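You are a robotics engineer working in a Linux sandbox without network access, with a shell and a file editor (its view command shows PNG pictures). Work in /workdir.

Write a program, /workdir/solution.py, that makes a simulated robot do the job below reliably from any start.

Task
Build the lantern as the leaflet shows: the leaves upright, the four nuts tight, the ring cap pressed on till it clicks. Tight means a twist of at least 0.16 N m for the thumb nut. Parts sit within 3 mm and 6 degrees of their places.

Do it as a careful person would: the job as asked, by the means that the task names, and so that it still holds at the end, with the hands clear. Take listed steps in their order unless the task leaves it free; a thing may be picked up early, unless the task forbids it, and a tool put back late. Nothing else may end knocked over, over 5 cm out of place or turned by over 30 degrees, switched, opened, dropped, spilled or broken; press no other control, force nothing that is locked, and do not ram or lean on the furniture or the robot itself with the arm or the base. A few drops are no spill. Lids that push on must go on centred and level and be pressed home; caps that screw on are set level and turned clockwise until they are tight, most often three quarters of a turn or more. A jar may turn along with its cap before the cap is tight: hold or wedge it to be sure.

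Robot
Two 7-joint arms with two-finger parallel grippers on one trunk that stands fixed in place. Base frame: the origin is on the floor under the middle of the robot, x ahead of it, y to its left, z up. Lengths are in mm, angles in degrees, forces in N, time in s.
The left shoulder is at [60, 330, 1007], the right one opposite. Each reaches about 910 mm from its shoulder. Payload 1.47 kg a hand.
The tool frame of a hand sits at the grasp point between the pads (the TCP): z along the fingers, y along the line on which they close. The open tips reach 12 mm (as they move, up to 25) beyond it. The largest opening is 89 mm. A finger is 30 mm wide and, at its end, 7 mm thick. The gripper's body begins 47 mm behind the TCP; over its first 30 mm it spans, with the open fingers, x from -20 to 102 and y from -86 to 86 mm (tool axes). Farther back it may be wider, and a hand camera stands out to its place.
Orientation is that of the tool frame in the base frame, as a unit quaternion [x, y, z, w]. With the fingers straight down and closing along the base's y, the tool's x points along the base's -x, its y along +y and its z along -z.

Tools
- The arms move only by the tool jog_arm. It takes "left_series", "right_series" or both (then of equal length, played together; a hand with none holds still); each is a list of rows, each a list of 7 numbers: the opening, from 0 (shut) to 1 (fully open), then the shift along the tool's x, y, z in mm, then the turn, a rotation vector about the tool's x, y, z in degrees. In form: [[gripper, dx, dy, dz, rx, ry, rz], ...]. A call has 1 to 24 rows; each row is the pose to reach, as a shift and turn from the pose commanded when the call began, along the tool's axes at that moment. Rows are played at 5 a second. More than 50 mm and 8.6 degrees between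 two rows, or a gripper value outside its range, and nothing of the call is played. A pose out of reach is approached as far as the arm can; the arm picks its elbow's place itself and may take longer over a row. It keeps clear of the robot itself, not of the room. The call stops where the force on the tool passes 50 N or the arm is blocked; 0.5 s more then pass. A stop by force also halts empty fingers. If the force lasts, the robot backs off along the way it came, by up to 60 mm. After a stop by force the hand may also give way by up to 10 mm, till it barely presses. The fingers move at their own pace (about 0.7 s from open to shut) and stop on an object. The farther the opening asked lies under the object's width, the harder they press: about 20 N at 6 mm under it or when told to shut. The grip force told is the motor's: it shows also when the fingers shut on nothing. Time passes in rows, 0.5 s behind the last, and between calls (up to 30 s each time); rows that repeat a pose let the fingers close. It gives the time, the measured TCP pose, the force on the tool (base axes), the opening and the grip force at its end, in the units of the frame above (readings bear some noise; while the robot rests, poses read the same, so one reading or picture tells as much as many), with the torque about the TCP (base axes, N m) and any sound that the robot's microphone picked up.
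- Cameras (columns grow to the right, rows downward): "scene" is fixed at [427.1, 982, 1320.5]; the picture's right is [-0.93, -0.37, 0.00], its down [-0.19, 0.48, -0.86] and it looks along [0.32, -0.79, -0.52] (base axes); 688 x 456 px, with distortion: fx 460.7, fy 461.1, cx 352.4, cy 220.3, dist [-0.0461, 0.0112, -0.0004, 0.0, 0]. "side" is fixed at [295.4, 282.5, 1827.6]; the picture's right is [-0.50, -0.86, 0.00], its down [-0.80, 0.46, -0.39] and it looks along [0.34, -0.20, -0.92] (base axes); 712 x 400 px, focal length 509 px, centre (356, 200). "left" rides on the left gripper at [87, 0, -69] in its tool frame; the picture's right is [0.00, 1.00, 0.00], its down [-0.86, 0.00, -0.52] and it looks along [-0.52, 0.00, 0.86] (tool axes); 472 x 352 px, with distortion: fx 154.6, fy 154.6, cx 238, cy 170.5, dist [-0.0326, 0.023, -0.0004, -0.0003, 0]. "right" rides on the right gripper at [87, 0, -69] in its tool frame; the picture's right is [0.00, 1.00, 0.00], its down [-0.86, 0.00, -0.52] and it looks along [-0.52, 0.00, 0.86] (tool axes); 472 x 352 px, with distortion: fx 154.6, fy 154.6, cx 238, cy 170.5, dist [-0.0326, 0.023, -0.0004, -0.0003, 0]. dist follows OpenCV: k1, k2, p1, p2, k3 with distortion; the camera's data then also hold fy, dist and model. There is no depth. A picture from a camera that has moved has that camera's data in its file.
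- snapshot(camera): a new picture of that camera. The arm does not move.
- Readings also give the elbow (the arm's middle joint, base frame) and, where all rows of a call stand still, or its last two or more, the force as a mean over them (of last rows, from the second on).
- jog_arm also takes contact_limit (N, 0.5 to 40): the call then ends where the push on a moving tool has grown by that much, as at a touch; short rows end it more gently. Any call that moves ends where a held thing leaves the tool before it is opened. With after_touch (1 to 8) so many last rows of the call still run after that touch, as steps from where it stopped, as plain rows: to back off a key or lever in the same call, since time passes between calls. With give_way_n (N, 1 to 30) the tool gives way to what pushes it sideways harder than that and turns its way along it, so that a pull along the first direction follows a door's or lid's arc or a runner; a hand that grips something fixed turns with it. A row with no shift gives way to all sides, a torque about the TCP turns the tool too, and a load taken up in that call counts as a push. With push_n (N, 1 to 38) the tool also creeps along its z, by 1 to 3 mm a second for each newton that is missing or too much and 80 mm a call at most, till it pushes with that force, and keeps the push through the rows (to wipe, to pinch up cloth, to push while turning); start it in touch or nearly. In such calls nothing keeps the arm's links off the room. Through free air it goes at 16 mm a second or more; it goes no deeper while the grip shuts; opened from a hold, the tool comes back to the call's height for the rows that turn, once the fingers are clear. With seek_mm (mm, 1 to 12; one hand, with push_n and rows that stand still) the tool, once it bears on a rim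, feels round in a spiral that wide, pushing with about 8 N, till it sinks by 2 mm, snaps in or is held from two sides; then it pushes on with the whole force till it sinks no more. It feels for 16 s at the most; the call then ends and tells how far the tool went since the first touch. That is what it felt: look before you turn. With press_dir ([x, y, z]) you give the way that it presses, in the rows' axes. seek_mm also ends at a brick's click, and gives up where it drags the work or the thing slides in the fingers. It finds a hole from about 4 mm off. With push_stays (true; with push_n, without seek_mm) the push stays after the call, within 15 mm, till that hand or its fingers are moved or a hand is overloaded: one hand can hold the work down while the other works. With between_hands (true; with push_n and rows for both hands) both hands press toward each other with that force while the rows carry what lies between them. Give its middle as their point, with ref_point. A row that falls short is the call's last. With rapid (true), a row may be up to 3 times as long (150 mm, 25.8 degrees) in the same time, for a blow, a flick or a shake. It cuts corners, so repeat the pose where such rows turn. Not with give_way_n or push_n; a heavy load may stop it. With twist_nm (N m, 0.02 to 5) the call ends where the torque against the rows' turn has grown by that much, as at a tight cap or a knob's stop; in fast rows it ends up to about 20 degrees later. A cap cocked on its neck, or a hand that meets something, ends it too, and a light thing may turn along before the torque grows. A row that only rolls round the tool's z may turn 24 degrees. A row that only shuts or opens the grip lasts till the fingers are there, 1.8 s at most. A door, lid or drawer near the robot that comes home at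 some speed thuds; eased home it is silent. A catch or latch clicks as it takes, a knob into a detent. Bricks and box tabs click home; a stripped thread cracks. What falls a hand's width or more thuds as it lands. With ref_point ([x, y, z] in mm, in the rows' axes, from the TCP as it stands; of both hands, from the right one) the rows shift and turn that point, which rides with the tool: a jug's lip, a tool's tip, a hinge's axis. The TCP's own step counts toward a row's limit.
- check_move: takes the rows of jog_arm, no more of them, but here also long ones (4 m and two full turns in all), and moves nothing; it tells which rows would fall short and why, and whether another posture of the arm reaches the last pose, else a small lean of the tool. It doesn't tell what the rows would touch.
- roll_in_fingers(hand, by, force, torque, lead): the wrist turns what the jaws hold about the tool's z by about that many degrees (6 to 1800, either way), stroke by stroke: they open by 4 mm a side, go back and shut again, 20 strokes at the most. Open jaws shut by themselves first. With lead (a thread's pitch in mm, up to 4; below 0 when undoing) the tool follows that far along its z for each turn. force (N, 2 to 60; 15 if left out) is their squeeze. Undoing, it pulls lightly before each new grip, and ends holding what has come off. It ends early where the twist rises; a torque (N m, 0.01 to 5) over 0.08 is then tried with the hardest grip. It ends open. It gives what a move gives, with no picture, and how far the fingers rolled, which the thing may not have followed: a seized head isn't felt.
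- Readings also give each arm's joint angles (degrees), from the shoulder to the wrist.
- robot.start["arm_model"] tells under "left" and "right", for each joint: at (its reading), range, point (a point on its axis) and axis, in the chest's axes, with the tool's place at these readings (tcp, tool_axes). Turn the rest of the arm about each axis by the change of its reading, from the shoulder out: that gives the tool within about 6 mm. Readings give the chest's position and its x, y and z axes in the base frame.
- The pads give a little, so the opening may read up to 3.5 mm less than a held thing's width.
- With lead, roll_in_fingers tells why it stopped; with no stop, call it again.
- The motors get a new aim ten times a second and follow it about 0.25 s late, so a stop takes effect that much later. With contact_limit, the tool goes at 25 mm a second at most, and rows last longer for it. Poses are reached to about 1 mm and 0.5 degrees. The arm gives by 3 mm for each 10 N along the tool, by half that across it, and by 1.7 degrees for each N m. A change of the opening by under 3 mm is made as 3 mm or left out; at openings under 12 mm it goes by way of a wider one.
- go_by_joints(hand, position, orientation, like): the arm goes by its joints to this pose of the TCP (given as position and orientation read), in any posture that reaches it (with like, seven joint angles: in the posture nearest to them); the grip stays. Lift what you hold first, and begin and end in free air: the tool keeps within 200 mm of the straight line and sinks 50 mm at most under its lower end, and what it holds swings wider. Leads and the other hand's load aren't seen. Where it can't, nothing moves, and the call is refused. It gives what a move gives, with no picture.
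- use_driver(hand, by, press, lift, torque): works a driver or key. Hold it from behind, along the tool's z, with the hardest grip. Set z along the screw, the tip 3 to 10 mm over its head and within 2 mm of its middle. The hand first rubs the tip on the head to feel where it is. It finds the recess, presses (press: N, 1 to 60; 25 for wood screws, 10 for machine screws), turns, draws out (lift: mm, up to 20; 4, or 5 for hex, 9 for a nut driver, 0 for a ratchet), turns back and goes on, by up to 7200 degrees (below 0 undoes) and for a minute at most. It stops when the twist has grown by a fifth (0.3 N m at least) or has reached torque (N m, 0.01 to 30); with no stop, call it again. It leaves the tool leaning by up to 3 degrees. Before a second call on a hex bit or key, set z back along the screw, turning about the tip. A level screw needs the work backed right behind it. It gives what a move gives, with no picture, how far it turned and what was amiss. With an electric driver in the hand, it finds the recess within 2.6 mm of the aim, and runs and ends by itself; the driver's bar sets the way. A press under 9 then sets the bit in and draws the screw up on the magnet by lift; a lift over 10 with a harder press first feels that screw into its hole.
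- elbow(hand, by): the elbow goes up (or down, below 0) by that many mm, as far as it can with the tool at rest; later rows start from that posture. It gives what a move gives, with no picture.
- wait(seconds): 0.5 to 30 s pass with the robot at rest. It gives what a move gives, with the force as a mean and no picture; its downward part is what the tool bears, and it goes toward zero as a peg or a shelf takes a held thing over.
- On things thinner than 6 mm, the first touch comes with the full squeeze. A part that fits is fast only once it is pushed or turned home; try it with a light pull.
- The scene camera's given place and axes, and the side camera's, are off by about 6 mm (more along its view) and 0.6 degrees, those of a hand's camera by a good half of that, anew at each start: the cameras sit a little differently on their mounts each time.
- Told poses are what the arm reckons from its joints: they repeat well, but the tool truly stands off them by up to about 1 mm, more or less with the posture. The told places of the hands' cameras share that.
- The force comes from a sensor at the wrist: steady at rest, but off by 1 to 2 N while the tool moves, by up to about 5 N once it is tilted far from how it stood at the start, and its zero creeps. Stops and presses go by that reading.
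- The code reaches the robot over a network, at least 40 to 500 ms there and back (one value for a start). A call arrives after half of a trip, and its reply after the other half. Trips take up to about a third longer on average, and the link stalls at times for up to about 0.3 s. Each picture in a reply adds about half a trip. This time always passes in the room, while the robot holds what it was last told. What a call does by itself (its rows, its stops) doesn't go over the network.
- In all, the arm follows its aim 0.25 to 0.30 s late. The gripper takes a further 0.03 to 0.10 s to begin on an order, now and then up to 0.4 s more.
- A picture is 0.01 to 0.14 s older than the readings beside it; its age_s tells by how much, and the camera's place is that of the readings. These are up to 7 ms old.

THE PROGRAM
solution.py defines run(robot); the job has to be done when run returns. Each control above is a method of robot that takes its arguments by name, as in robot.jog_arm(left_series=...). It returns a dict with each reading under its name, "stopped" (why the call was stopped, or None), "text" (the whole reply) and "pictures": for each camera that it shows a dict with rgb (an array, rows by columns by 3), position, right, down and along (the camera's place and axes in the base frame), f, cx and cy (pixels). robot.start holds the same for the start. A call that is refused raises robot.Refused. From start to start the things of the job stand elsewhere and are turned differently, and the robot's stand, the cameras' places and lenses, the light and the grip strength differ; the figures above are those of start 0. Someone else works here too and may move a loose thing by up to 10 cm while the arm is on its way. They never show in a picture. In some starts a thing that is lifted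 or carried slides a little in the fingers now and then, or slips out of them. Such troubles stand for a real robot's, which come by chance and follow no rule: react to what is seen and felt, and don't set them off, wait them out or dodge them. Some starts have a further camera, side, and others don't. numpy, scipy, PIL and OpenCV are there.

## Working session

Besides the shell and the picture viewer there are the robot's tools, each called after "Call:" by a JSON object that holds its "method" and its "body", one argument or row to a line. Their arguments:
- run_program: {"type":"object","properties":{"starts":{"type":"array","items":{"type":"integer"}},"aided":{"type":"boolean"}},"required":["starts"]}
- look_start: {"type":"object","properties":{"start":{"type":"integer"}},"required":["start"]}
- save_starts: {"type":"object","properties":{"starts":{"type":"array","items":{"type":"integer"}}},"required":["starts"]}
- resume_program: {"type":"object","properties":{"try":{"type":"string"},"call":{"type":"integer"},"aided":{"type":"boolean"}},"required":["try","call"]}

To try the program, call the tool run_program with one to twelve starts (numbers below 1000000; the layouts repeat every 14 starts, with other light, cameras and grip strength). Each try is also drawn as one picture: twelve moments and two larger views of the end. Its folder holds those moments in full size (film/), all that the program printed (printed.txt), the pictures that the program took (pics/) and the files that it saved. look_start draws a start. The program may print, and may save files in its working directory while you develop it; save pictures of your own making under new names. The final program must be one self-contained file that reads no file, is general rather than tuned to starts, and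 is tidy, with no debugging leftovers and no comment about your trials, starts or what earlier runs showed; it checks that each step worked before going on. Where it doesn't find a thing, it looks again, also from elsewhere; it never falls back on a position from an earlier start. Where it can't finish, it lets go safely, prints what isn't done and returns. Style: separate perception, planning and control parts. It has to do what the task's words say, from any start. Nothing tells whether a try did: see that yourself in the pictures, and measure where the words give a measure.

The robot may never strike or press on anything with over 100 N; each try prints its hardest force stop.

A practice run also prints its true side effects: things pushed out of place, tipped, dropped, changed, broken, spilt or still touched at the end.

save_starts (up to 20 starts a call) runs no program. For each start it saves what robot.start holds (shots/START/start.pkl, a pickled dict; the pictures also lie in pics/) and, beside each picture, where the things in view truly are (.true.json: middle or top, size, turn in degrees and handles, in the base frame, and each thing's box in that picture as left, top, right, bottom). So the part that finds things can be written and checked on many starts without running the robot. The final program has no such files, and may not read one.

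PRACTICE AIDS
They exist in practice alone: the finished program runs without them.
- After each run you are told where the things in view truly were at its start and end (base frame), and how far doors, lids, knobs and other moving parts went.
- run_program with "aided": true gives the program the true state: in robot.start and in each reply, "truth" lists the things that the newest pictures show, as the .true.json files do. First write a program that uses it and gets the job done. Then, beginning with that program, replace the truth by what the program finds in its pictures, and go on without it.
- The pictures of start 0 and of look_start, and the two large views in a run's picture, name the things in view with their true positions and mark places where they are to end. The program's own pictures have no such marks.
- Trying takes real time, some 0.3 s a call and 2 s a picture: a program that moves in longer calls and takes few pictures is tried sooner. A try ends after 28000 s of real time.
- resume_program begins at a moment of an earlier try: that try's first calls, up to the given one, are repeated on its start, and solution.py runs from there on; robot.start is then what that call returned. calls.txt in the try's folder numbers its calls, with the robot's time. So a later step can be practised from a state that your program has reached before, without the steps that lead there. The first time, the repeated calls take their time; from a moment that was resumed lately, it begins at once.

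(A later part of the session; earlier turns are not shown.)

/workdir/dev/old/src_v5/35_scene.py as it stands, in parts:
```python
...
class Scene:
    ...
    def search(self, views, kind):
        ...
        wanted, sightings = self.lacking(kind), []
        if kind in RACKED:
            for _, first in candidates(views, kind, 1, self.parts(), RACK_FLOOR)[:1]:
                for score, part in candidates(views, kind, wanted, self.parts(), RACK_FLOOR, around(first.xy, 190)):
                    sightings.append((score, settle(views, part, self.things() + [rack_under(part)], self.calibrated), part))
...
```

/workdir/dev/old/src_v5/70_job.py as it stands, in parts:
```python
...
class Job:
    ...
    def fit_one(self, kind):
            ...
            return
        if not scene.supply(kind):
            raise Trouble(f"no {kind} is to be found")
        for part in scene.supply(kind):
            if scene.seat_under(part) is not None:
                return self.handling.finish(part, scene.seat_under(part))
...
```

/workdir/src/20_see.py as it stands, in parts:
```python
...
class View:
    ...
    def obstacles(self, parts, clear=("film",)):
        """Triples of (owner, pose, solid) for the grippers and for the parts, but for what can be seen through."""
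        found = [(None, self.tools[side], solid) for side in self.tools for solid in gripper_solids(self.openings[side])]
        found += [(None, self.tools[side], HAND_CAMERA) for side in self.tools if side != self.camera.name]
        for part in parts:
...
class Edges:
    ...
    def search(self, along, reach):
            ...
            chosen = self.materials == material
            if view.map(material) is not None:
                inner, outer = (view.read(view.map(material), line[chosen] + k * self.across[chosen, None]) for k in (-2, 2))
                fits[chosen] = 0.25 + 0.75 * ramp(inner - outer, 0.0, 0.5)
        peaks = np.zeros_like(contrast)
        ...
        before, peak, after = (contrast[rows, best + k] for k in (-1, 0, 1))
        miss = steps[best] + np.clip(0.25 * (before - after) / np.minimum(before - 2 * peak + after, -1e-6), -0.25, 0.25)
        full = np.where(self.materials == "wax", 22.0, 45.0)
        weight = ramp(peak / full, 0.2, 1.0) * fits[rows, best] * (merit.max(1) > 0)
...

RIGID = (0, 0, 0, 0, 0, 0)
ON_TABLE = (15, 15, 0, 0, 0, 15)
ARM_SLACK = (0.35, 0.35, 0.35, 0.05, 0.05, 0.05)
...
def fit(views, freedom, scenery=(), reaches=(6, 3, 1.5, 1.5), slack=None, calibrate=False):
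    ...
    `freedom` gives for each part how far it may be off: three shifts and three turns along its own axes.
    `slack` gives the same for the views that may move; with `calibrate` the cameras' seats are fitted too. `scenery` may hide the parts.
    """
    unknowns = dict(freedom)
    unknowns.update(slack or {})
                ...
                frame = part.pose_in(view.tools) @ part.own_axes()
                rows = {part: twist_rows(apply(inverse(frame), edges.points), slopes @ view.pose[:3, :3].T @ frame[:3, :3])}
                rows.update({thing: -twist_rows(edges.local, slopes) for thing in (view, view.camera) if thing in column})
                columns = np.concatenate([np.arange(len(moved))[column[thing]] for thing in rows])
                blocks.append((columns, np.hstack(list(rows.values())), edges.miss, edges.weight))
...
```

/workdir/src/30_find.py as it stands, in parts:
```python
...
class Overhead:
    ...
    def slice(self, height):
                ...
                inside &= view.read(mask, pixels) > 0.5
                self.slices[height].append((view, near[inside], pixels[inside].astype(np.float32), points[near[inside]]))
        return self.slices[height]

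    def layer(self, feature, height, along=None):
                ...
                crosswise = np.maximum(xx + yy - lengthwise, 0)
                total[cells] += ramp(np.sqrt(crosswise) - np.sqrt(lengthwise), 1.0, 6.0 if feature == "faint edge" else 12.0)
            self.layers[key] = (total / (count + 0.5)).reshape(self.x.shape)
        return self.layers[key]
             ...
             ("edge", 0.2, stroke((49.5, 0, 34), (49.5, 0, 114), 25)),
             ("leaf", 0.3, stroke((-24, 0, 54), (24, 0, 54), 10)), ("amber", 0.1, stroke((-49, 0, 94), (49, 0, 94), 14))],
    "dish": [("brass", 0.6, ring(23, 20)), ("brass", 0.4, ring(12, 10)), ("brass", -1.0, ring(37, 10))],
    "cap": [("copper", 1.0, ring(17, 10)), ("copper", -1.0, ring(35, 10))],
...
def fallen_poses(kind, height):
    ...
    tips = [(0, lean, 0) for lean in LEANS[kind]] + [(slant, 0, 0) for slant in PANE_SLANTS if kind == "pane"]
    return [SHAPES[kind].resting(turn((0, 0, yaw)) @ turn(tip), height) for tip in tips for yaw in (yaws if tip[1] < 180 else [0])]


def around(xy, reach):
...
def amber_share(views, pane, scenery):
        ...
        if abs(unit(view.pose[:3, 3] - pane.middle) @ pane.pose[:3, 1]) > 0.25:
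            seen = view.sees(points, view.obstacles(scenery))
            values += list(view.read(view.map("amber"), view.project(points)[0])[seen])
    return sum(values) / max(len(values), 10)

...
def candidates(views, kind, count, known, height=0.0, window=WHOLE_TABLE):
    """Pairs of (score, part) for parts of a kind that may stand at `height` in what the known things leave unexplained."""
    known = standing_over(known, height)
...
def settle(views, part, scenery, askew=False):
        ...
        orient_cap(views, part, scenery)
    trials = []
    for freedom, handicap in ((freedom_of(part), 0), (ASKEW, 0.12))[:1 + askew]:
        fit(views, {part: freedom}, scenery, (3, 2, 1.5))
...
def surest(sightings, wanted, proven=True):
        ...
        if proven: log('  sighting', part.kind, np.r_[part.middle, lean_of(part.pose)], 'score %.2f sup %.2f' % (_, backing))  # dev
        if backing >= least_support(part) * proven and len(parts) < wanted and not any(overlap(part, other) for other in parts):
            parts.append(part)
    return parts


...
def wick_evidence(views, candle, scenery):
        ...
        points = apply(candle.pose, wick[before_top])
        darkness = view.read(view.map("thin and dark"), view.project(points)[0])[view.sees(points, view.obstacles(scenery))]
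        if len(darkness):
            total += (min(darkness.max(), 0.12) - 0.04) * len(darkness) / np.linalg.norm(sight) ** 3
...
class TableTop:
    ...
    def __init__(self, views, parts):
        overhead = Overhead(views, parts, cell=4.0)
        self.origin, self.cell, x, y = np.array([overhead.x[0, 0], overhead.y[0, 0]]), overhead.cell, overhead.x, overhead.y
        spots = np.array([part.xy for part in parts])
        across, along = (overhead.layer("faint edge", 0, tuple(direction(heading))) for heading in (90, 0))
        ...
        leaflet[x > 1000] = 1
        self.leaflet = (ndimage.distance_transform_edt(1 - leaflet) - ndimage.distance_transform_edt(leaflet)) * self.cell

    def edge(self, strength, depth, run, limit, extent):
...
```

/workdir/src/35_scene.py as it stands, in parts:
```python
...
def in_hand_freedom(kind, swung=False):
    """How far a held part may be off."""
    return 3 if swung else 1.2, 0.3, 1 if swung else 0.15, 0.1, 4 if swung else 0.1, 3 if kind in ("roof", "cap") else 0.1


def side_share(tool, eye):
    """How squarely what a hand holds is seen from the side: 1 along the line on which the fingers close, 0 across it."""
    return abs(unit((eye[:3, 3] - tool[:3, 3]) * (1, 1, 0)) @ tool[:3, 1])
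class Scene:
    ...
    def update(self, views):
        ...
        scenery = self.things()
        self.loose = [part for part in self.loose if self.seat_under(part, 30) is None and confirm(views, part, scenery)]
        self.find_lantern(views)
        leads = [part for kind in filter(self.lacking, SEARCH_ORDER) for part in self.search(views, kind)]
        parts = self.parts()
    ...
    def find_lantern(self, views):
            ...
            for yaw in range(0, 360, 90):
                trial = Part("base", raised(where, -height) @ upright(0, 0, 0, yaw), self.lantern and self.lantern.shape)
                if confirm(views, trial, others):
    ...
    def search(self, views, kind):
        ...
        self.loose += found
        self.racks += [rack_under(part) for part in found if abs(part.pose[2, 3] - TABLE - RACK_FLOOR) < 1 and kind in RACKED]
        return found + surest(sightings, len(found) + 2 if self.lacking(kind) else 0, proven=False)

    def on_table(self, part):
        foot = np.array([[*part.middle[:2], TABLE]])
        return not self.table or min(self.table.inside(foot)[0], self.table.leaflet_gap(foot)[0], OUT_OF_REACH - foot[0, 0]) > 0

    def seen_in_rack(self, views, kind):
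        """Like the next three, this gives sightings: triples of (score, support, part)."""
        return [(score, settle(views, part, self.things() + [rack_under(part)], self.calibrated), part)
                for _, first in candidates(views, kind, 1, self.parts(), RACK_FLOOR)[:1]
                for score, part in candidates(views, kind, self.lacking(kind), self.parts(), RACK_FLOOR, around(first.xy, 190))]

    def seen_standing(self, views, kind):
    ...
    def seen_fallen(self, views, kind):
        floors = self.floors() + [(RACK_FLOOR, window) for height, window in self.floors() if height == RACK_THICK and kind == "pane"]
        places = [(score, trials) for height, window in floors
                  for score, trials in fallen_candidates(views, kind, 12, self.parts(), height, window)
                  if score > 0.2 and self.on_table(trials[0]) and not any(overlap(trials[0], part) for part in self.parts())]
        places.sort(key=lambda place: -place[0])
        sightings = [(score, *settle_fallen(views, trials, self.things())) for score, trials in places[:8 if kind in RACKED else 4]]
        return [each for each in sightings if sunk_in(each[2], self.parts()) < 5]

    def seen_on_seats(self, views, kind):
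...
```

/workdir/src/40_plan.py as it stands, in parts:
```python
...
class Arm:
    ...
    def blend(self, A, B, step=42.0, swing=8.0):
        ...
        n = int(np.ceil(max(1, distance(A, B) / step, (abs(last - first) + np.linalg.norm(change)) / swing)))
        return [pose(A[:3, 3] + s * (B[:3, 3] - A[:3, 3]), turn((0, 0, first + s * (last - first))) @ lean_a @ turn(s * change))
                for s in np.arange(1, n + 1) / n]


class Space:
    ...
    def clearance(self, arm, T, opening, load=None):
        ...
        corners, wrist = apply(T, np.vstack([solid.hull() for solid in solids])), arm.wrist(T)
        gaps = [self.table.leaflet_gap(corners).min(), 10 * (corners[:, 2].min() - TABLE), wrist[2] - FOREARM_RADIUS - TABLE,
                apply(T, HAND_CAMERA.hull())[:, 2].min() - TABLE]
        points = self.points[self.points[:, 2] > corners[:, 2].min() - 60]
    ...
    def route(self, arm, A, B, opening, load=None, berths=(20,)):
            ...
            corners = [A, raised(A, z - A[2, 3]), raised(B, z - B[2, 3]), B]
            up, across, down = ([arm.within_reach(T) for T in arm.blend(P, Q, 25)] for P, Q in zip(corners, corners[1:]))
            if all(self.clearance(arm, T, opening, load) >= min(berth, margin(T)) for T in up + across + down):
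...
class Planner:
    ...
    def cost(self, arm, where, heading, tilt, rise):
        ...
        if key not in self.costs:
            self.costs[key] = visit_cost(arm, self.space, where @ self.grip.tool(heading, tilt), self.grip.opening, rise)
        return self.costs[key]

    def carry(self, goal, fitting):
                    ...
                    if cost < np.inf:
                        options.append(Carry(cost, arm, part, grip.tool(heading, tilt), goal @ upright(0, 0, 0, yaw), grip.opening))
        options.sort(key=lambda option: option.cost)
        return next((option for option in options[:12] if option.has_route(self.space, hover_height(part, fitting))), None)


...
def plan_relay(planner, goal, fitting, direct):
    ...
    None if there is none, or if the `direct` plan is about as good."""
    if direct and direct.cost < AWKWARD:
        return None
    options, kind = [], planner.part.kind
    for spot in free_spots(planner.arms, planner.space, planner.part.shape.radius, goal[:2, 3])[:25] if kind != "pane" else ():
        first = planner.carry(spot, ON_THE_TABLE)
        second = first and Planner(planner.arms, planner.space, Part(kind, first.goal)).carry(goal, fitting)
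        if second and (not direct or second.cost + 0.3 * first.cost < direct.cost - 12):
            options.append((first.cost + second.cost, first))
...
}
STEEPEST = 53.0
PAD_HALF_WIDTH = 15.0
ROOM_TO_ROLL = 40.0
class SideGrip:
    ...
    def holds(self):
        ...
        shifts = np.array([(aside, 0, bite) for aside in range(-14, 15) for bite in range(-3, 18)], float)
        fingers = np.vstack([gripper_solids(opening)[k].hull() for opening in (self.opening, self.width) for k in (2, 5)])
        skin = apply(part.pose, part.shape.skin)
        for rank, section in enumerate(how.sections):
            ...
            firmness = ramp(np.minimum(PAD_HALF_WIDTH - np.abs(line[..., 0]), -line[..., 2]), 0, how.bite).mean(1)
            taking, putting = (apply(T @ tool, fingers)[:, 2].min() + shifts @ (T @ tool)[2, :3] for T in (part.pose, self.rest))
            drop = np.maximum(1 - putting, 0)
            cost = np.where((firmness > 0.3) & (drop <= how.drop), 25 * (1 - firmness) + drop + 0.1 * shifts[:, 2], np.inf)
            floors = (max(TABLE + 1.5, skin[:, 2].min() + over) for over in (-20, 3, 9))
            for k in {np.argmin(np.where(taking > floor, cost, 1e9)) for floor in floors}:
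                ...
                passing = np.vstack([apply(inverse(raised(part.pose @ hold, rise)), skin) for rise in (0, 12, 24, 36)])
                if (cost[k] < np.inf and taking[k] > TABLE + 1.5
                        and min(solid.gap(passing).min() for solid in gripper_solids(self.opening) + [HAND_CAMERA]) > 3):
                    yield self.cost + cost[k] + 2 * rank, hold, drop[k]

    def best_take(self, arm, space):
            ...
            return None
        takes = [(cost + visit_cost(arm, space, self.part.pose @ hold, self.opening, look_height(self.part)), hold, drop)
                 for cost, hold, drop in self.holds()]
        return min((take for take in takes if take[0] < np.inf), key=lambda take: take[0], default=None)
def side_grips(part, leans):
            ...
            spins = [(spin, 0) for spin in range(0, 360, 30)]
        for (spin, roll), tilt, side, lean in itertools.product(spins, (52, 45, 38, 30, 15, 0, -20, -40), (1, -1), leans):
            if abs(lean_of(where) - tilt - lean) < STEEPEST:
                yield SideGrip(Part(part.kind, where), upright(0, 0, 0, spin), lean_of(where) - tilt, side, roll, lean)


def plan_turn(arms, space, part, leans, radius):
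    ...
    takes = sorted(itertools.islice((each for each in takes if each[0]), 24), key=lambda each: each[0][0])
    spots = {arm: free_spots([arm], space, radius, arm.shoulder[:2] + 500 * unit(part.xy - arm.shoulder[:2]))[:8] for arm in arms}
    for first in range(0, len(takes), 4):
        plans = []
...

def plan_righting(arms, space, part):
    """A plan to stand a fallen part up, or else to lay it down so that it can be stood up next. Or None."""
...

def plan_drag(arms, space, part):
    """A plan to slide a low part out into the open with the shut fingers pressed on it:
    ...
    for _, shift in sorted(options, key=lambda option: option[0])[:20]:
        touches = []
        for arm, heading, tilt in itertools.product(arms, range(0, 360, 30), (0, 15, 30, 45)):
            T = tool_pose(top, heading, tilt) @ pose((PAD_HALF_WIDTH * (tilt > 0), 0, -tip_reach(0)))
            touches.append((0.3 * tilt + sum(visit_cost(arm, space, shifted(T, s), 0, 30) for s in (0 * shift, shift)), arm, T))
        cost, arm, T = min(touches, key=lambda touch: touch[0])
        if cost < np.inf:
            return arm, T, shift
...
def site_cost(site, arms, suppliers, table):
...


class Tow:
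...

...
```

```bash
cd /workdir && python3 - <<'E'
exec(open('dev/ed.py').read())
sub('20_see.py',
('''        found = [(None, self.tools[side], solid) for side in self.tools for solid in gripper_solids(self.openings[side])]
''','''        found = [(None, T, solid) for side, T in self.tools.items() for solid in gripper_solids(self.openings[side])]
'''),
('''            if view.map(material) is not None:
                inner, outer = (view.read(view.map(material), line[chosen] + k * self.across[chosen, None]) for k in (-2, 2))
''','''            likeness = view.map(material)
            if likeness is not None:
                inner, outer = (view.read(likeness, line[chosen] + k * self.across[chosen, None]) for k in (-2, 2))
'''),
('''        miss = steps[best] + np.clip(0.25 * (before - after) / np.minimum(before - 2 * peak + after, -1e-6), -0.25, 0.25)
''','''        bend = np.minimum(before - 2 * peak + after, -1e-6)
        miss = steps[best] + np.clip(0.25 * (before - after) / bend, -0.25, 0.25)
'''),
('''with `calibrate` the cameras' seats are fitted too. `scenery` may hide the parts.
''','''with `calibrate` the cameras' seats are fitted too.
    `scenery` may hide the parts.
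'''),
('''                rows = {part: twist_rows(apply(inverse(frame), edges.points), slopes @ view.pose[:3, :3].T @ frame[:3, :3])}
                rows.update({thing: -twist_rows(edges.local, slopes) for thing in (view, view.camera) if thing in column})
''','''                own_slopes = slopes @ view.pose[:3, :3].T @ frame[:3, :3]
                rows = {part: twist_rows(apply(inverse(frame), edges.points), own_slopes)}
                rows.update({eye: -twist_rows(edges.local, slopes) for eye in (view, view.camera) if eye in column})
'''),
('RIGID = (0, 0, 0, 0, 0, 0)\n',''))
sub('30_find.py',
('''                self.slices[height].append((view, near[inside], pixels[inside].astype(np.float32), points[near[inside]]))
''','''                cells = near[inside]
                self.slices[height].append((view, cells, pixels[inside].astype(np.float32), points[cells]))
'''),
('''                total[cells] += ramp(np.sqrt(crosswise) - np.sqrt(lengthwise), 1.0, 6.0 if feature == "faint edge" else 12.0)
''','''                full = 6.0 if feature == "faint edge" else 12.0
                total[cells] += ramp(np.sqrt(crosswise) - np.sqrt(lengthwise), 1.0, full)
'''),
('''(24, 0, 54), 10)), ("amber"''','''(24, 0, 54), 10)),
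             ("amber"'''),
('''    return [SHAPES[kind].resting(turn((0, 0, yaw)) @ turn(tip), height) for tip in tips for yaw in (yaws if tip[1] < 180 else [0])]
''','''    return [SHAPES[kind].resting(turn((0, 0, yaw)) @ turn(tip), height)
            for tip in tips for yaw in (yaws if tip[1] < 180 else [0])]
'''),
('''for parts of a kind that may stand at `height` in what the known things leave unexplained."""''','''for parts of a kind that may stand at `height`, apart from the known things."""'''),
('''        if backing >= least_support(part) * proven and len(parts) < wanted and not any(overlap(part, other) for other in parts):
            parts.append(part)
    return parts
''','''        if backing >= least_support(part) * proven and not any(overlap(part, other) for other in parts):
            parts.append(part)
    return parts[:max(wanted, 0)]
'''),
('''        darkness = view.read(view.map("thin and dark"), view.project(points)[0])[view.sees(points, view.obstacles(scenery))]
''','''        seen = view.sees(points, view.obstacles(scenery))
        darkness = view.read(view.map("thin and dark"), view.project(points)[0])[seen]
'''),
('''        self.origin, self.cell, x, y = np.array([overhead.x[0, 0], overhead.y[0, 0]]), overhead.cell, overhead.x, overhead.y
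''','''        x, y = overhead.x, overhead.y
        self.origin, self.cell = np.array([x[0, 0], y[0, 0]]), overhead.cell
'''),
('''        self.leaflet = (ndimage.distance_transform_edt(1 - leaflet) - ndimage.distance_transform_edt(leaflet)) * self.cell
''','''        outside, within = (ndimage.distance_transform_edt(mask) for mask in (1 - leaflet, leaflet))
        self.leaflet = (outside - within) * self.cell
'''))
sub('35_scene.py',
('''    return 3 if swung else 1.2, 0.3, 1 if swung else 0.15, 0.1, 4 if swung else 0.1, 3 if kind in ("roof", "cap") else 0.1
''','''    spin = 3 if kind in ("roof", "cap") else 0.1
    return (3, 0.3, 1, 0.1, 4, spin) if swung else (1.2, 0.3, 0.15, 0.1, 0.1, spin)
'''),
('''is seen from the side: 1 along the line on which the fingers close, 0 across it."""''','''is seen from the side: 1 along the fingers' closing line, 0 across it."""'''),
('''        self.loose = [part for part in self.loose if self.seat_under(part, 30) is None and confirm(views, part, scenery)]
''','''        self.loose = [part for part in self.loose
                      if self.seat_under(part, 30) is None and confirm(views, part, scenery)]
'''),
('''        trials = []
        for _, where in Overhead''','''        trials, shape = [], self.lantern and self.lantern.shape
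        for _, where in Overhead'''),
('upright(0, 0, 0, yaw), self.lantern and self.lantern.shape)','upright(0, 0, 0, yaw), shape)'),
('''        self.racks += [rack_under(part) for part in found if abs(part.pose[2, 3] - TABLE - RACK_FLOOR) < 1 and kind in RACKED]
''','''        if kind in RACKED:
            self.racks += [rack_under(part) for part in found if abs(part.pose[2, 3] - TABLE - RACK_FLOOR) < 1]
'''),
('''        foot = np.array([[*part.middle[:2], TABLE]])
        return not self.table or min(self.table.inside(foot)[0], self.table.leaflet_gap(foot)[0], OUT_OF_REACH - foot[0, 0]) > 0
''','''        table, foot = self.table, np.array([[*part.middle[:2], TABLE]])
        return not table or min(table.inside(foot)[0], table.leaflet_gap(foot)[0], OUT_OF_REACH - foot[0, 0]) > 0
'''),
('''        return [(score, settle(views, part, self.things() + [rack_under(part)], self.calibrated), part)
                for _, first in candidates(views, kind, 1, self.parts(), RACK_FLOOR)[:1]
                for score, part in candidates(views, kind, self.lacking(kind), self.parts(), RACK_FLOOR, around(first.xy, 190))]
''','''        known, count = self.parts(), self.lacking(kind)
        return [(score, settle(views, part, self.things() + [rack_under(part)], self.calibrated), part)
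                for _, first in candidates(views, kind, 1, known, RACK_FLOOR)[:1]
                for score, part in candidates(views, kind, count, known, RACK_FLOOR, around(first.xy, 190))]
'''),
('''        floors = self.floors() + [(RACK_FLOOR, window) for height, window in self.floors() if height == RACK_THICK and kind == "pane"]
        places = [(score, trials) for height, window in floors
                  for score, trials in fallen_candidates(views, kind, 12, self.parts(), height, window)
                  if score > 0.2 and self.on_table(trials[0]) and not any(overlap(trials[0], part) for part in self.parts())]
        places.sort(key=lambda place: -place[0])
        sightings = [(score, *settle_fallen(views, trials, self.things())) for score, trials in places[:8 if kind in RACKED else 4]]
        return [each for each in sightings if sunk_in(each[2], self.parts()) < 5]
''','''        floors, known = self.floors(), self.parts()
        floors += [(RACK_FLOOR, window) for height, window in floors if height == RACK_THICK and kind == "pane"]
        places = [(score, trials) for height, window in floors
                  for score, trials in fallen_candidates(views, kind, 12, known, height, window)
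                  if score > 0.2 and self.on_table(trials[0]) and not any(overlap(trials[0], part) for part in known)]
        places = sorted(places, key=lambda place: -place[0])[:8 if kind in RACKED else 4]
        sightings = [(score, *settle_fallen(views, trials, self.things())) for score, trials in places]
        return [each for each in sightings if sunk_in(each[2], known) < 5]
'''))
sub('40_plan.py',
('''        return [pose(A[:3, 3] + s * (B[:3, 3] - A[:3, 3]), turn((0, 0, first + s * (last - first))) @ lean_a @ turn(s * change))
''','''        return [pose(A[:3, 3] + s * (B[:3, 3] - A[:3, 3]),
                     turn((0, 0, first + s * (last - first))) @ lean_a @ turn(s * change))
'''),
('''10 * (corners[:, 2].min() - TABLE), wrist[2] - FOREARM_RADIUS - TABLE,
                apply(T''','''10 * (corners[:, 2].min() - TABLE),
                wrist[2] - FOREARM_RADIUS - TABLE, apply(T'''),
('''arm.blend(P, Q, 25)] for P, Q in zip(corners, corners[1:]))''','''arm.blend(*leg, 25)] for leg in zip(corners, corners[1:]))'''),
('''            self.costs[key] = visit_cost(arm, self.space, where @ self.grip.tool(heading, tilt), self.grip.opening, rise)
''','''            T = where @ self.grip.tool(heading, tilt)
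            self.costs[key] = visit_cost(arm, self.space, T, self.grip.opening, rise)
'''),
('''                        options.append(Carry(cost, arm, part, grip.tool(heading, tilt), goal @ upright(0, 0, 0, yaw), grip.opening))
        options.sort(key=lambda option: option.cost)
        return next((option for option in options[:12] if option.has_route(self.space, hover_height(part, fitting))), None)
''','''                        turned = goal @ upright(0, 0, 0, yaw)
                        options.append(Carry(cost, arm, part, grip.tool(heading, tilt), turned, grip.opening))
        best = sorted(options, key=lambda option: option.cost)[:12]
        return next((option for option in best if option.has_route(self.space, hover_height(part, fitting))), None)
'''),
('''    if direct and direct.cost < AWKWARD:
        return None
    options, kind = [], planner.part.kind
    for spot in free_spots(planner.arms, planner.space, planner.part.shape.radius, goal[:2, 3])[:25] if kind != "pane" else ():
''','''    options, kind = [], planner.part.kind
    if kind == "pane" or direct and direct.cost < AWKWARD:
        return None
    for spot in free_spots(planner.arms, planner.space, planner.part.shape.radius, goal[:2, 3])[:25]:
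'''),
('''        fingers = np.vstack([gripper_solids(opening)[k].hull() for opening in (self.opening, self.width) for k in (2, 5)])
''','''        fingers = np.vstack([gripper_solids(gap)[k].hull() for gap in (self.opening, self.width) for k in (2, 5)])
        hand = gripper_solids(self.opening) + [HAND_CAMERA]
'''),
('''            taking, putting = (apply(T @ tool, fingers)[:, 2].min() + shifts @ (T @ tool)[2, :3] for T in (part.pose, self.rest))
            drop = np.maximum(1 - putting, 0)
            cost = np.where((firmness > 0.3) & (drop <= how.drop), 25 * (1 - firmness) + drop + 0.1 * shifts[:, 2], np.inf)
''','''            taking, putting = (apply(T, fingers)[:, 2].min() + shifts @ T[2, :3]
                               for T in (part.pose @ tool, self.rest @ tool))
            drop = np.maximum(1 - putting, 0)
            cost = 25 * (1 - firmness) + drop + 0.1 * shifts[:, 2]
            cost[(firmness <= 0.3) | (drop > how.drop)] = np.inf
'''),
('''                if (cost[k] < np.inf and taking[k] > TABLE + 1.5
                        and min(solid.gap(passing).min() for solid in gripper_solids(self.opening) + [HAND_CAMERA]) > 3):
''','''                if cost[k] < np.inf and taking[k] > TABLE + 1.5 and all(solid.gap(passing).min() > 3 for solid in hand):
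'''),
('''        takes = [(cost + visit_cost(arm, space, self.part.pose @ hold, self.opening, look_height(self.part)), hold, drop)
''','''        rise = look_height(self.part)
        takes = [(cost + visit_cost(arm, space, self.part.pose @ hold, self.opening, rise), hold, drop)
'''),
('''itertools.product(spins, (52, 45, 38, 30, 15, 0, -20, -40), (1, -1), leans):
            if abs(lean_of(where) - tilt - lean) < STEEPEST:
                yield SideGrip(Part(part.kind, where), upright(0, 0, 0, spin), lean_of(where) - tilt, side, roll, lean)
''','''itertools.product(spins, SIDE_TILTS, (1, -1), leans):
            if abs(lean_of(where) - tilt - lean) < STEEPEST:
                yield SideGrip(Part(part.kind, where), upright(0, 0, 0, spin), lean_of(where) - tilt, side, roll, lean)
'''),
('STEEPEST = 53.0\n','SIDE_TILTS, STEEPEST = (52, 45, 38, 30, 15, 0, -20, -40), 53.0\n'),
('''    spots = {arm: free_spots([arm], space, radius, arm.shoulder[:2] + 500 * unit(part.xy - arm.shoulder[:2]))[:8] for arm in arms}
''','''    handy = {arm: arm.shoulder[:2] + 500 * unit(part.xy - arm.shoulder[:2]) for arm in arms}
    spots = {arm: free_spots([arm], space, radius, handy[arm])[:8] for arm in arms}
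'''),
('''        touches = []
        for arm, heading, tilt in itertools.product(arms, range(0, 360, 30), (0, 15, 30, 45)):
            T = tool_pose(top, heading, tilt) @ pose((PAD_HALF_WIDTH * (tilt > 0), 0, -tip_reach(0)))
            touches.append((0.3 * tilt + sum(visit_cost(arm, space, shifted(T, s), 0, 30) for s in (0 * shift, shift)), arm, T))
''','''        touches = []
        for arm, heading, tilt in itertools.product(arms, range(0, 360, 30), (0, 15, 30, 45)):
            T = tool_pose(top, heading, tilt) @ pose((PAD_HALF_WIDTH * (tilt > 0), 0, -tip_reach(0)))
            cost = 0.3 * tilt + sum(visit_cost(arm, space, end, 0, 30) for end in (T, shifted(T, shift)))
            touches.append((cost, arm, T))
'''),
('''    return max(overhang + 15, 0) + 0.5 * max(farthest - 640, 0) + 2 * max(farthest - 675, 0) + 0.25 * sum(tilts) + 0.5 * max(tilts)
''','''    stretch = 0.5 * max(farthest - 640, 0) + 2 * max(farthest - 675, 0)
    return max(overhang + 15, 0) + stretch + 0.25 * sum(tilts) + 0.5 * max(tilts)
'''),
('''        self.lane = [towed(start, rod, end, length, share) for length''','''        self.lane = [towed(start, rod, end, length, share)
                     for length'''))
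cut('40_plan.py','def plan_righting(','def plan_drag(','''def plan_standing_up(arms, space, part):
    most = RIGHTINGS[part.kind].lean
    return next(plan_turn(arms, space, part, sorted({0, most / 2, most}), part.shape.radius + 10), None)


def plan_righting(arms, space, part):
    """A plan to stand a fallen part up, or else to lay it down so that it can be stood up next. Or None."""
    direct, shape = plan_standing_up(arms, space, part), part.shape
    if direct:
        return direct
    lying = {"cap": (107,), "nut": (90, 100)}.get(part.kind, (90,))
    for plan in itertools.islice(plan_turn(arms, space, part, lying, np.linalg.norm(shape.middle) + ROOM_TO_ROLL), 12):
        laid_down = shifted(shape.resting(plan.goal[:3, :3], TABLE), (*apply(plan.goal, shape.middle)[:2], 0))
        if plan_standing_up(arms, space, Part(part.kind, laid_down)):
            return plan
    return None


''')
sub('50_control.py',
('''        self.force, self.moment, self.width = reading("contact_force"), reading("moment"), float(reading("grip_width"))
        self.joints = reading("joint angles")
''','''        self.force, self.width = reading("contact_force"), float(reading("grip_width"))
        self.joints = reading("joint angles")
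        self.moment = reading("moment")  # dev
'''),
('''            rows = [[min(self.opening / FULL_OPENING, 1.0), *(back @ T)[:3, 3].tolist(), *turn_vector(back @ T).tolist()]
                    for T in batch]
''','''            gripper = min(self.opening / FULL_OPENING, 1.0)
            rows = [[gripper, *(back @ T)[:3, 3].tolist(), *turn_vector(back @ T).tolist()] for T in batch]
'''),
('''        reply = self.read(self.robot.roll_in_fingers(hand=self.side, by=angle, force=15, torque=torque, lead=THREAD_PITCH))
''','''        reply = self.robot.roll_in_fingers(hand=self.side, by=angle, force=15, torque=torque, lead=THREAD_PITCH)
        self.read(reply)
'''),
('''        """Views from sides that lie as far apart as the hands can get. `options` gives the looks that an arm can take."""''',
'''        """Views from sides that lie as far apart as may be. `options` gives the looks that an arm can take."""'''),
('''            hand, azimuth, _, T = options.pop(np.argmax([min(spread(option[1]), 110) - 0.3 * option[2] for option in options]))
''','''            merits = [min(spread(azimuth), 110) - 0.3 * cost for _, azimuth, cost, _ in options]
            hand, azimuth, _, T = options.pop(np.argmax(merits))
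'''),
('''        for T in side_on_poses(holder.arm, holder.aim, holder.load, eye) if side_share(holder.aim, eye) < SIDE_ON + 0.05 else ():
''','''        if side_share(holder.aim, eye) >= SIDE_ON + 0.05:
            return False
        for T in side_on_poses(holder.arm, holder.aim, holder.load, eye):
'''))
sub('60_skills.py',
('''        if not confirm([view], part, self.scene.things(), PANE_EDGE_ON if part.kind == "pane" else None, (6, 3, 1.5, 1.5)):
''','''        freedom = PANE_EDGE_ON if part.kind == "pane" else freedom_of(part)
        if not confirm([view], part, self.scene.things(), freedom, (6, 3, 1.5, 1.5)):
'''),
('''            hand.ease(raised(goal, min(hand.aim[2, 3] - goal[2, 3], fitting.entry + 14)), raised(goal, fitting.entry + 6))
''','''            height = min(hand.aim[2, 3] - goal[2, 3], fitting.entry + 14)
            hand.ease(raised(goal, height), raised(goal, fitting.entry + 6))
'''))
sub('70_job.py',
('''                    leads = self.scene.search(views, part.kind) + [lead for lead in leads if lead.kind != part.kind or lead in self.scene.loose]
''','''                    fresh = self.scene.search(views, part.kind)
                    leads = fresh + [lead for lead in leads if lead.kind != part.kind or lead in self.scene.loose]
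'''),
('''            fit(views, {part: freedom_of(part) for part in parts}, scenery, (2, 1.5), {view: ARM_SLACK for view in views})
''','''            fit(views, {part: freedom_of(part) for part in parts}, scenery, (2, 1.5), dict.fromkeys(views, ARM_SLACK))
'''),
('''        tows = plan_tows(scene.lantern, arms, suppliers, self.rig.planning_space(scene.lantern, *scene.small()), scene.small())
''','''        fixed = self.rig.planning_space(scene.lantern, *scene.small())
        tows = plan_tows(scene.lantern, arms, suppliers, fixed, scene.small())
'''),
('''        raise Trouble(f"there is no way to bring the {kind} to its place" if scene.supply(kind) else f"no {kind} is to be found")
''','''        if not scene.supply(kind):
            raise Trouble(f"no {kind} is to be found")
        raise Trouble(f"there is no way to bring the {kind} to its place")
'''),
('''            plan = part.fallen and part.kind in RIGHTINGS and plan_righting(self.rig.arms, self.rig.planning_space(part), part)
''','''            eligible = part.fallen and part.kind in RIGHTINGS
            plan = eligible and plan_righting(self.rig.arms, self.rig.planning_space(part), part)
'''),
('''"""Slide one of these parts, which the fingers can't get round, out into the open. Tells whether there was one."""''',
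 '''"""Slide one of these parts, which the fingers can't get round, into the open. Tells whether there was one."""'''),
('''            plan = (part.fallen or part.kind in ("nut", "dish")) and plan_drag(self.rig.arms, self.rig.planning_space(part), part)
''','''            low = part.fallen or part.kind in ("nut", "dish")
            plan = low and plan_drag(self.rig.arms, self.rig.planning_space(part), part)
'''),
('''"""Mount a part that stands, by way of a spot on the table if one grip won't do. Tells whether there was a way."""''',
 '''"""Mount a part that stands, by way of a spot on the table if one grip won't do. Tells if there was a way."""'''),
('''        return ", ".join(f"{len(seats)} x {kind}" for kind, seats in self.scene.open_seats.items() if seats) or "nothing"
''','''        counts = [f"{len(seats)} x {kind}" for kind, seats in self.scene.open_seats.items() if seats]
        return ", ".join(counts) or "nothing"
'''))
E
dev/build.sh final && awk 'length>120{print FILENAME": "FNR": "length": "$0}' solution.py | cut -c1-200; dev/build.sh dev; export OMP_NUM_THREADS=1; python3 dev/dry.py 0 5 8 > /tmp/dry_after.txt; diff <(cut -d' ' -f1,2,4- /tmp/dry_before.txt) <(cut -d' ' -f1,2,4- /tmp/dry_after.txt) && echo same; grep -n RIGID -r dev/*.py | head -3
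```

```text
2636 solution.py
2732 solution.py
same
```

Call:
{"method": "run_program", "body": {
  "starts": [100,101,102,103,104,105]
}}

```text
start 100: the program ran to its end; ended at 2362 s after 824 calls; force stops 0; side effects: none; picture: runs/027_start100/film.png
truly, at the start (base frame, mm): lantern base middle [795.0, -19.0, 822.0], turned 47.0 degrees; candle dish middle [634.0, 96.0, 750.0], turned -124.0 degrees; lantern candle middle [579.0, 283.0, 778.0], turned -100.0 degrees; corner post middle [577.0, -408.0, 808.0], turned 115.0 degrees; leaf pane middle [689.0, 365.0, 805.0], turned 12.0 degrees; corner post middle [605.0, -468.0, 808.0], turned 115.0 degrees; leaf pane middle [699.0, 318.0, 805.0], turned 12.0 degrees; corner post middle [643.0, -377.0, 808.0], turned 115.0 degrees; leaf pane middle [710.0, 271.0, 805.0], turned 12.0 degrees; corner post middle [672.0, -436.0, 808.0], turned 115.0 degrees; leaf pane middle [720.0, 224.0, 805.0], turned 12.0 degrees; lantern roof middle [590.0, -207.0, 774.0], turned -91.0 degrees; ring cap middle [569.0, 373.0, 767.0], turned 173.0 degrees; thumb nut middle [517.0, -33.0, 748.0], turned 109.0 degrees; thumb nut middle [655.0, 22.0, 748.0], turned 151.0 degrees; thumb nut middle [532.0, 75.0, 748.0], turned 102.0 degrees
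truly, at the end (base frame, mm): lantern base middle [588.0, 68.0, 822.0], turned 28.0 degrees; candle dish middle [588.0, 68.0, 767.0], turned -169.0 degrees; lantern candle middle [588.0, 68.0, 799.0], turned -27.0 degrees; corner post middle [565.0, -10.0, 819.0], turned 28.0 degrees; leaf pane middle [560.0, 119.0, 821.0], turned 29.0 degrees; corner post middle [667.0, 45.0, 819.0], turned 120.0 degrees; leaf pane middle [536.0, 41.0, 821.0], turned -62.0 degrees; corner post middle [510.0, 92.0, 819.0], turned -63.0 degrees; leaf pane middle [639.0, 96.0, 821.0], turned -62.0 degrees; corner post middle [612.0, 147.0, 819.0], turned -151.0 degrees; leaf pane middle [616.0, 17.0, 821.0], turned 28.0 degrees; lantern roof middle [589.0, 68.0, 916.0], turned -61.0 degrees; ring cap middle [589.0, 68.0, 969.0], turned 115.0 degrees; thumb nut middle [565.0, -10.0, 899.0], turned 81.0 degrees; thumb nut middle [510.0, 92.0, 899.0], turned -150.0 degrees; thumb nut middle [612.0, 147.0, 899.0], turned 44.0 degrees
The lantern is built.

start 101: the program ran to its end; ended at 2556 s after 953 calls; force stops 0; side effects: none; picture: runs/027_start101/film.png
truly, at the start (base frame, mm): lantern base middle [752.0, 56.0, 822.0], turned 45.0 degrees; candle dish middle [567.0, 81.0, 750.0], turned -83.0 degrees; lantern candle middle [599.0, 147.0, 778.0], turned 1.0 degrees; corner post middle [614.0, -376.0, 808.0], turned 86.0 degrees; leaf pane middle [683.0, 369.0, 805.0], turned -1.0 degrees; corner post middle [609.0, -442.0, 808.0], turned 86.0 degrees; leaf pane middle [682.0, 321.0, 805.0], turned -1.0 degrees; corner post middle [688.0, -381.0, 808.0], turned 86.0 degrees; leaf pane middle [682.0, 273.0, 805.0], turned -1.0 degrees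; corner post middle [683.0, -447.0, 808.0], turned 86.0 degrees; leaf pane middle [681.0, 225.0, 805.0], turned -1.0 degrees; lantern roof middle [620.0, -233.0, 774.0], turned -83.0 degrees; ring cap middle [557.0, 340.0, 767.0], turned 76.0 degrees; thumb nut middle [577.0, -45.0, 748.0], turned 65.0 degrees; thumb nut middle [536.0, -112.0, 748.0], turned -54.0 degrees; thumb nut middle [645.0, -90.0, 748.0], turned -104.0 degrees
truly, at the end (base frame, mm): lantern base middle [571.0, 48.0, 822.0], turned 48.0 degrees; candle dish middle [570.0, 48.0, 767.0], turned 27.0 degrees; lantern candle middle [570.0, 48.0, 799.0], turned -37.0 degrees; corner post middle [575.0, -34.0, 819.0], turned 48.0 degrees; leaf pane middle [527.0, 87.0, 821.0], turned 48.0 degrees; corner post middle [567.0, 130.0, 819.0], turned -133.0 degrees; leaf pane middle [614.0, 9.0, 822.0], turned 48.0 degrees; corner post middle [489.0, 44.0, 819.0], turned -41.0 degrees; leaf pane middle [533.0, 5.0, 821.0], turned -42.0 degrees; corner post middle [652.0, 52.0, 819.0], turned 138.0 degrees; leaf pane middle [609.0, 91.0, 821.0], turned -42.0 degrees; lantern roof middle [570.0, 48.0, 916.0], turned -42.0 degrees; ring cap middle [557.0, 340.0, 767.0], turned 76.0 degrees; thumb nut middle [575.0, -34.0, 899.0], turned 31.0 degrees; thumb nut middle [567.0, 130.0, 899.0], turned -5.0 degrees; thumb nut middle [489.0, 44.0, 899.0], turned -69.0 degrees
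Stopped: the left hand met something on its way. Not mounted: 1 x nut, 1 x cap.

start 102: the program ran to its end; ended at 3392 s after 1128 calls; force stops 0; side effects: none; picture: runs/027_start102/film.png
truly, at the start (base frame, mm): lantern base middle [787.0, 31.0, 822.0], turned -33.0 degrees; candle dish middle [511.0, 160.0, 750.0], turned 10.0 degrees; lantern candle middle [708.0, 453.0, 778.0], turned 122.0 degrees; corner post middle [617.0, -406.0, 808.0], turned 99.0 degrees; leaf pane middle [671.0, 346.0, 805.0], turned -11.0 degrees; corner post middle [627.0, -471.0, 808.0], turned 99.0 degrees; leaf pane middle [662.0, 299.0, 805.0], turned -11.0 degrees; corner post middle [691.0, -394.0, 808.0], turned 99.0 degrees; leaf pane middle [653.0, 252.0, 805.0], turned -11.0 degrees; corner post middle [700.0, -460.0, 808.0], turned 99.0 degrees; leaf pane middle [643.0, 205.0, 805.0], turned -11.0 degrees; lantern roof middle [596.0, -224.0, 774.0], turned -89.0 degrees; ring cap middle [564.0, 520.0, 767.0], turned 99.0 degrees; thumb nut middle [610.0, 27.0, 748.0], turned 142.0 degrees; thumb nut middle [537.0, 41.0, 748.0], turned -133.0 degrees; thumb nut middle [759.0, -133.0, 748.0], turned 56.0 degrees
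truly, at the end (base frame, mm): lantern base middle [573.0, 31.0, 822.0], turned -42.0 degrees; candle dish middle [573.0, 31.0, 767.0], turned -18.0 degrees; lantern candle middle [572.0, 31.0, 799.0], turned 57.0 degrees; corner post middle [577.0, -51.0, 819.0], turned 48.0 degrees; leaf pane middle [535.0, -12.0, 821.0], turned -43.0 degrees; corner post middle [491.0, 27.0, 819.0], turned -41.0 degrees; leaf pane middle [616.0, -8.0, 821.0], turned 48.0 degrees; corner post middle [569.0, 113.0, 819.0], turned -44.0 degrees; leaf pane middle [530.0, 71.0, 821.0], turned 48.0 degrees; corner post middle [655.0, 35.0, 819.0], turned 137.0 degrees; leaf pane middle [612.0, 74.0, 821.0], turned -42.0 degrees; lantern roof middle [574.0, 31.0, 916.0], turned -42.0 degrees; ring cap middle [574.0, 31.0, 969.0], turned 48.0 degrees; thumb nut middle [569.0, 113.0, 899.0], turned -131.0 degrees; thumb nut middle [577.0, -51.0, 899.0], turned -154.0 degrees; thumb nut middle [655.0, 35.0, 899.0], turned 87.0 degrees
The lantern is built.

start 103: the program ran to its end; ended at 2441 s after 839 calls; force stops 0; side effects: none; picture: runs/027_start103/film.png
truly, at the start (base frame, mm): lantern base middle [708.0, 77.0, 822.0], turned 16.0 degrees; candle dish middle [881.0, 159.0, 750.0], turned -74.0 degrees; lantern candle middle [531.0, 595.0, 778.0], turned 158.0 degrees; corner post middle [682.0, -272.0, 808.0], turned 54.0 degrees; leaf pane middle [601.0, 439.0, 805.0], turned -6.0 degrees; corner post middle [643.0, -325.0, 808.0], turned 54.0 degrees; leaf pane middle [596.0, 391.0, 805.0], turned -6.0 degrees; corner post middle [741.0, -316.0, 808.0], turned 54.0 degrees; leaf pane middle [591.0, 344.0, 805.0], turned -6.0 degrees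; corner post middle [702.0, -369.0, 808.0], turned 54.0 degrees; leaf pane middle [586.0, 296.0, 805.0], turned -6.0 degrees; lantern roof middle [624.0, -132.0, 774.0], turned -95.0 degrees; ring cap middle [614.0, 544.0, 767.0], turned -163.0 degrees; thumb nut middle [721.0, 362.0, 748.0], turned -53.0 degrees; thumb nut middle [533.0, 112.0, 748.0], turned 93.0 degrees; thumb nut middle [527.0, 9.0, 748.0], turned -23.0 degrees
truly, at the end (base frame, mm): lantern base middle [584.0, 105.0, 822.0], turned 24.0 degrees; candle dish middle [584.0, 105.0, 767.0], turned -155.0 degrees; lantern candle middle [583.0, 106.0, 799.0], turned 62.0 degrees; corner post middle [507.0, 134.0, 819.0], turned -66.0 degrees; leaf pane middle [560.0, 157.0, 821.0], turned 24.0 degrees; corner post middle [613.0, 182.0, 819.0], turned -156.0 degrees; leaf pane middle [637.0, 129.0, 821.0], turned -66.0 degrees; corner post middle [661.0, 76.0, 819.0], turned 114.0 degrees; leaf pane middle [608.0, 52.0, 821.0], turned 25.0 degrees; corner post middle [555.0, 28.0, 819.0], turned 24.0 degrees; leaf pane middle [531.0, 80.0, 821.0], turned -66.0 degrees; lantern roof middle [585.0, 105.0, 916.0], turned -66.0 degrees; ring cap middle [585.0, 105.0, 969.0], turned 116.0 degrees; thumb nut middle [507.0, 134.0, 899.0], turned -104.0 degrees; thumb nut middle [661.0, 76.0, 899.0], turned 30.0 degrees; thumb nut middle [555.0, 28.0, 899.0], turned -21.0 degrees
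The lantern is built.

start 104: the program ran to its end; ended at 2392 s after 800 calls; force stops 0; side effects: none; picture: runs/027_start104/film.png
truly, at the start (base frame, mm): lantern base middle [726.0, 140.0, 822.0], turned -74.0 degrees; candle dish middle [638.0, 295.0, 750.0], turned 79.0 degrees; lantern candle middle [565.0, 483.0, 778.0], turned -20.0 degrees; corner post middle [607.0, -240.0, 808.0], turned 96.0 degrees; leaf pane middle [679.0, 523.0, 805.0], turned 31.0 degrees; corner post middle [614.0, -305.0, 808.0], turned 96.0 degrees; leaf pane middle [703.0, 482.0, 805.0], turned 31.0 degrees; corner post middle [680.0, -232.0, 808.0], turned 96.0 degrees; leaf pane middle [728.0, 441.0, 805.0], turned 31.0 degrees; corner post middle [687.0, -298.0, 808.0], turned 96.0 degrees; leaf pane middle [753.0, 399.0, 805.0], turned 31.0 degrees; lantern roof middle [676.0, -98.0, 774.0], turned 82.0 degrees; ring cap middle [565.0, 629.0, 767.0], turned -81.0 degrees; thumb nut middle [508.0, 528.0, 748.0], turned -2.0 degrees; thumb nut middle [537.0, 227.0, 748.0], turned -57.0 degrees; thumb nut middle [570.0, 157.0, 748.0], turned 118.0 degrees
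truly, at the end (base frame, mm): lantern base middle [595.0, 191.0, 822.0], turned -71.0 degrees; candle dish middle [596.0, 190.0, 767.0], turned 97.0 degrees; lantern candle middle [595.0, 190.0, 799.0], turned -76.0 degrees; corner post middle [632.0, 264.0, 819.0], turned -161.0 degrees; leaf pane middle [540.0, 172.0, 821.0], turned -71.0 degrees; corner post middle [559.0, 117.0, 819.0], turned 18.0 degrees; leaf pane middle [651.0, 208.0, 821.0], turned -71.0 degrees; corner post middle [522.0, 227.0, 819.0], turned -72.0 degrees; leaf pane middle [576.0, 246.0, 821.0], turned 18.0 degrees; corner post middle [669.0, 154.0, 819.0], turned 109.0 degrees; leaf pane middle [613.0, 135.0, 821.0], turned 18.0 degrees; lantern roof middle [596.0, 190.0, 916.0], turned 109.0 degrees; ring cap middle [596.0, 190.0, 969.0], turned -160.0 degrees; thumb nut middle [559.0, 117.0, 899.0], turned -72.0 degrees; thumb nut middle [632.0, 264.0, 899.0], turned 105.0 degrees; thumb nut middle [522.0, 227.0, 899.0], turned -89.0 degrees
The lantern is built.

start 105: the program ran to its end; ended at 3310 s after 1111 calls; force stops 0; side effects: none; picture: runs/027_start105/film.png
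truly, at the start (base frame, mm): lantern base middle [596.0, -64.0, 822.0], turned 166.0 degrees; candle dish middle [735.0, 649.0, 750.0], turned 121.0 degrees; lantern candle middle [767.0, 238.0, 778.0], turned 160.0 degrees; corner post middle [655.0, -219.0, 808.0], turned 58.0 degrees; leaf pane middle [680.0, 511.0, 805.0], turned 0.0 degrees; corner post middle [620.0, -275.0, 808.0], turned 58.0 degrees; leaf pane middle [680.0, 463.0, 805.0], turned 0.0 degrees; corner post middle [718.0, -258.0, 808.0], turned 58.0 degrees; leaf pane middle [680.0, 415.0, 805.0], turned 0.0 degrees; corner post middle [683.0, -315.0, 808.0], turned 58.0 degrees; leaf pane middle [680.0, 367.0, 805.0], turned 0.0 degrees; lantern roof middle [843.0, -37.0, 774.0], turned -55.0 degrees; ring cap middle [537.0, 398.0, 767.0], turned 50.0 degrees; thumb nut middle [592.0, 90.0, 748.0], turned 27.0 degrees; thumb nut middle [705.0, 240.0, 748.0], turned 62.0 degrees; thumb nut middle [549.0, 320.0, 748.0], turned 6.0 degrees
truly, at the end (base frame, mm): lantern base middle [550.0, -55.0, 822.0], turned -179.0 degrees; candle dish middle [550.0, -56.0, 767.0], turned 127.0 degrees; lantern candle middle [550.0, -57.0, 799.0], turned 161.0 degrees; corner post middle [493.0, -114.0, 819.0], turned 0.0 degrees; leaf pane middle [550.0, 2.0, 821.0], turned 1.0 degrees; corner post middle [609.0, -113.0, 819.0], turned 91.0 degrees; leaf pane middle [492.0, -57.0, 821.0], turned -89.0 degrees; corner post middle [491.0, 2.0, 819.0], turned -90.0 degrees; leaf pane middle [550.0, -114.0, 821.0], turned 1.0 degrees; corner post middle [607.0, 3.0, 819.0], turned -179.0 degrees; leaf pane middle [608.0, -55.0, 821.0], turned -89.0 degrees; lantern roof middle [549.0, -55.0, 916.0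], turned -89.0 degrees; ring cap middle [549.0, -55.0, 969.0], turned 1.0 degrees; thumb nut middle [609.0, -113.0, 899.0], turned -56.0 degrees; thumb nut middle [607.0, 3.0, 899.0], turned 32.0 degrees; thumb nut middle [491.0, 2.0, 899.0], turned -49.0 degrees
The lantern is built.
```

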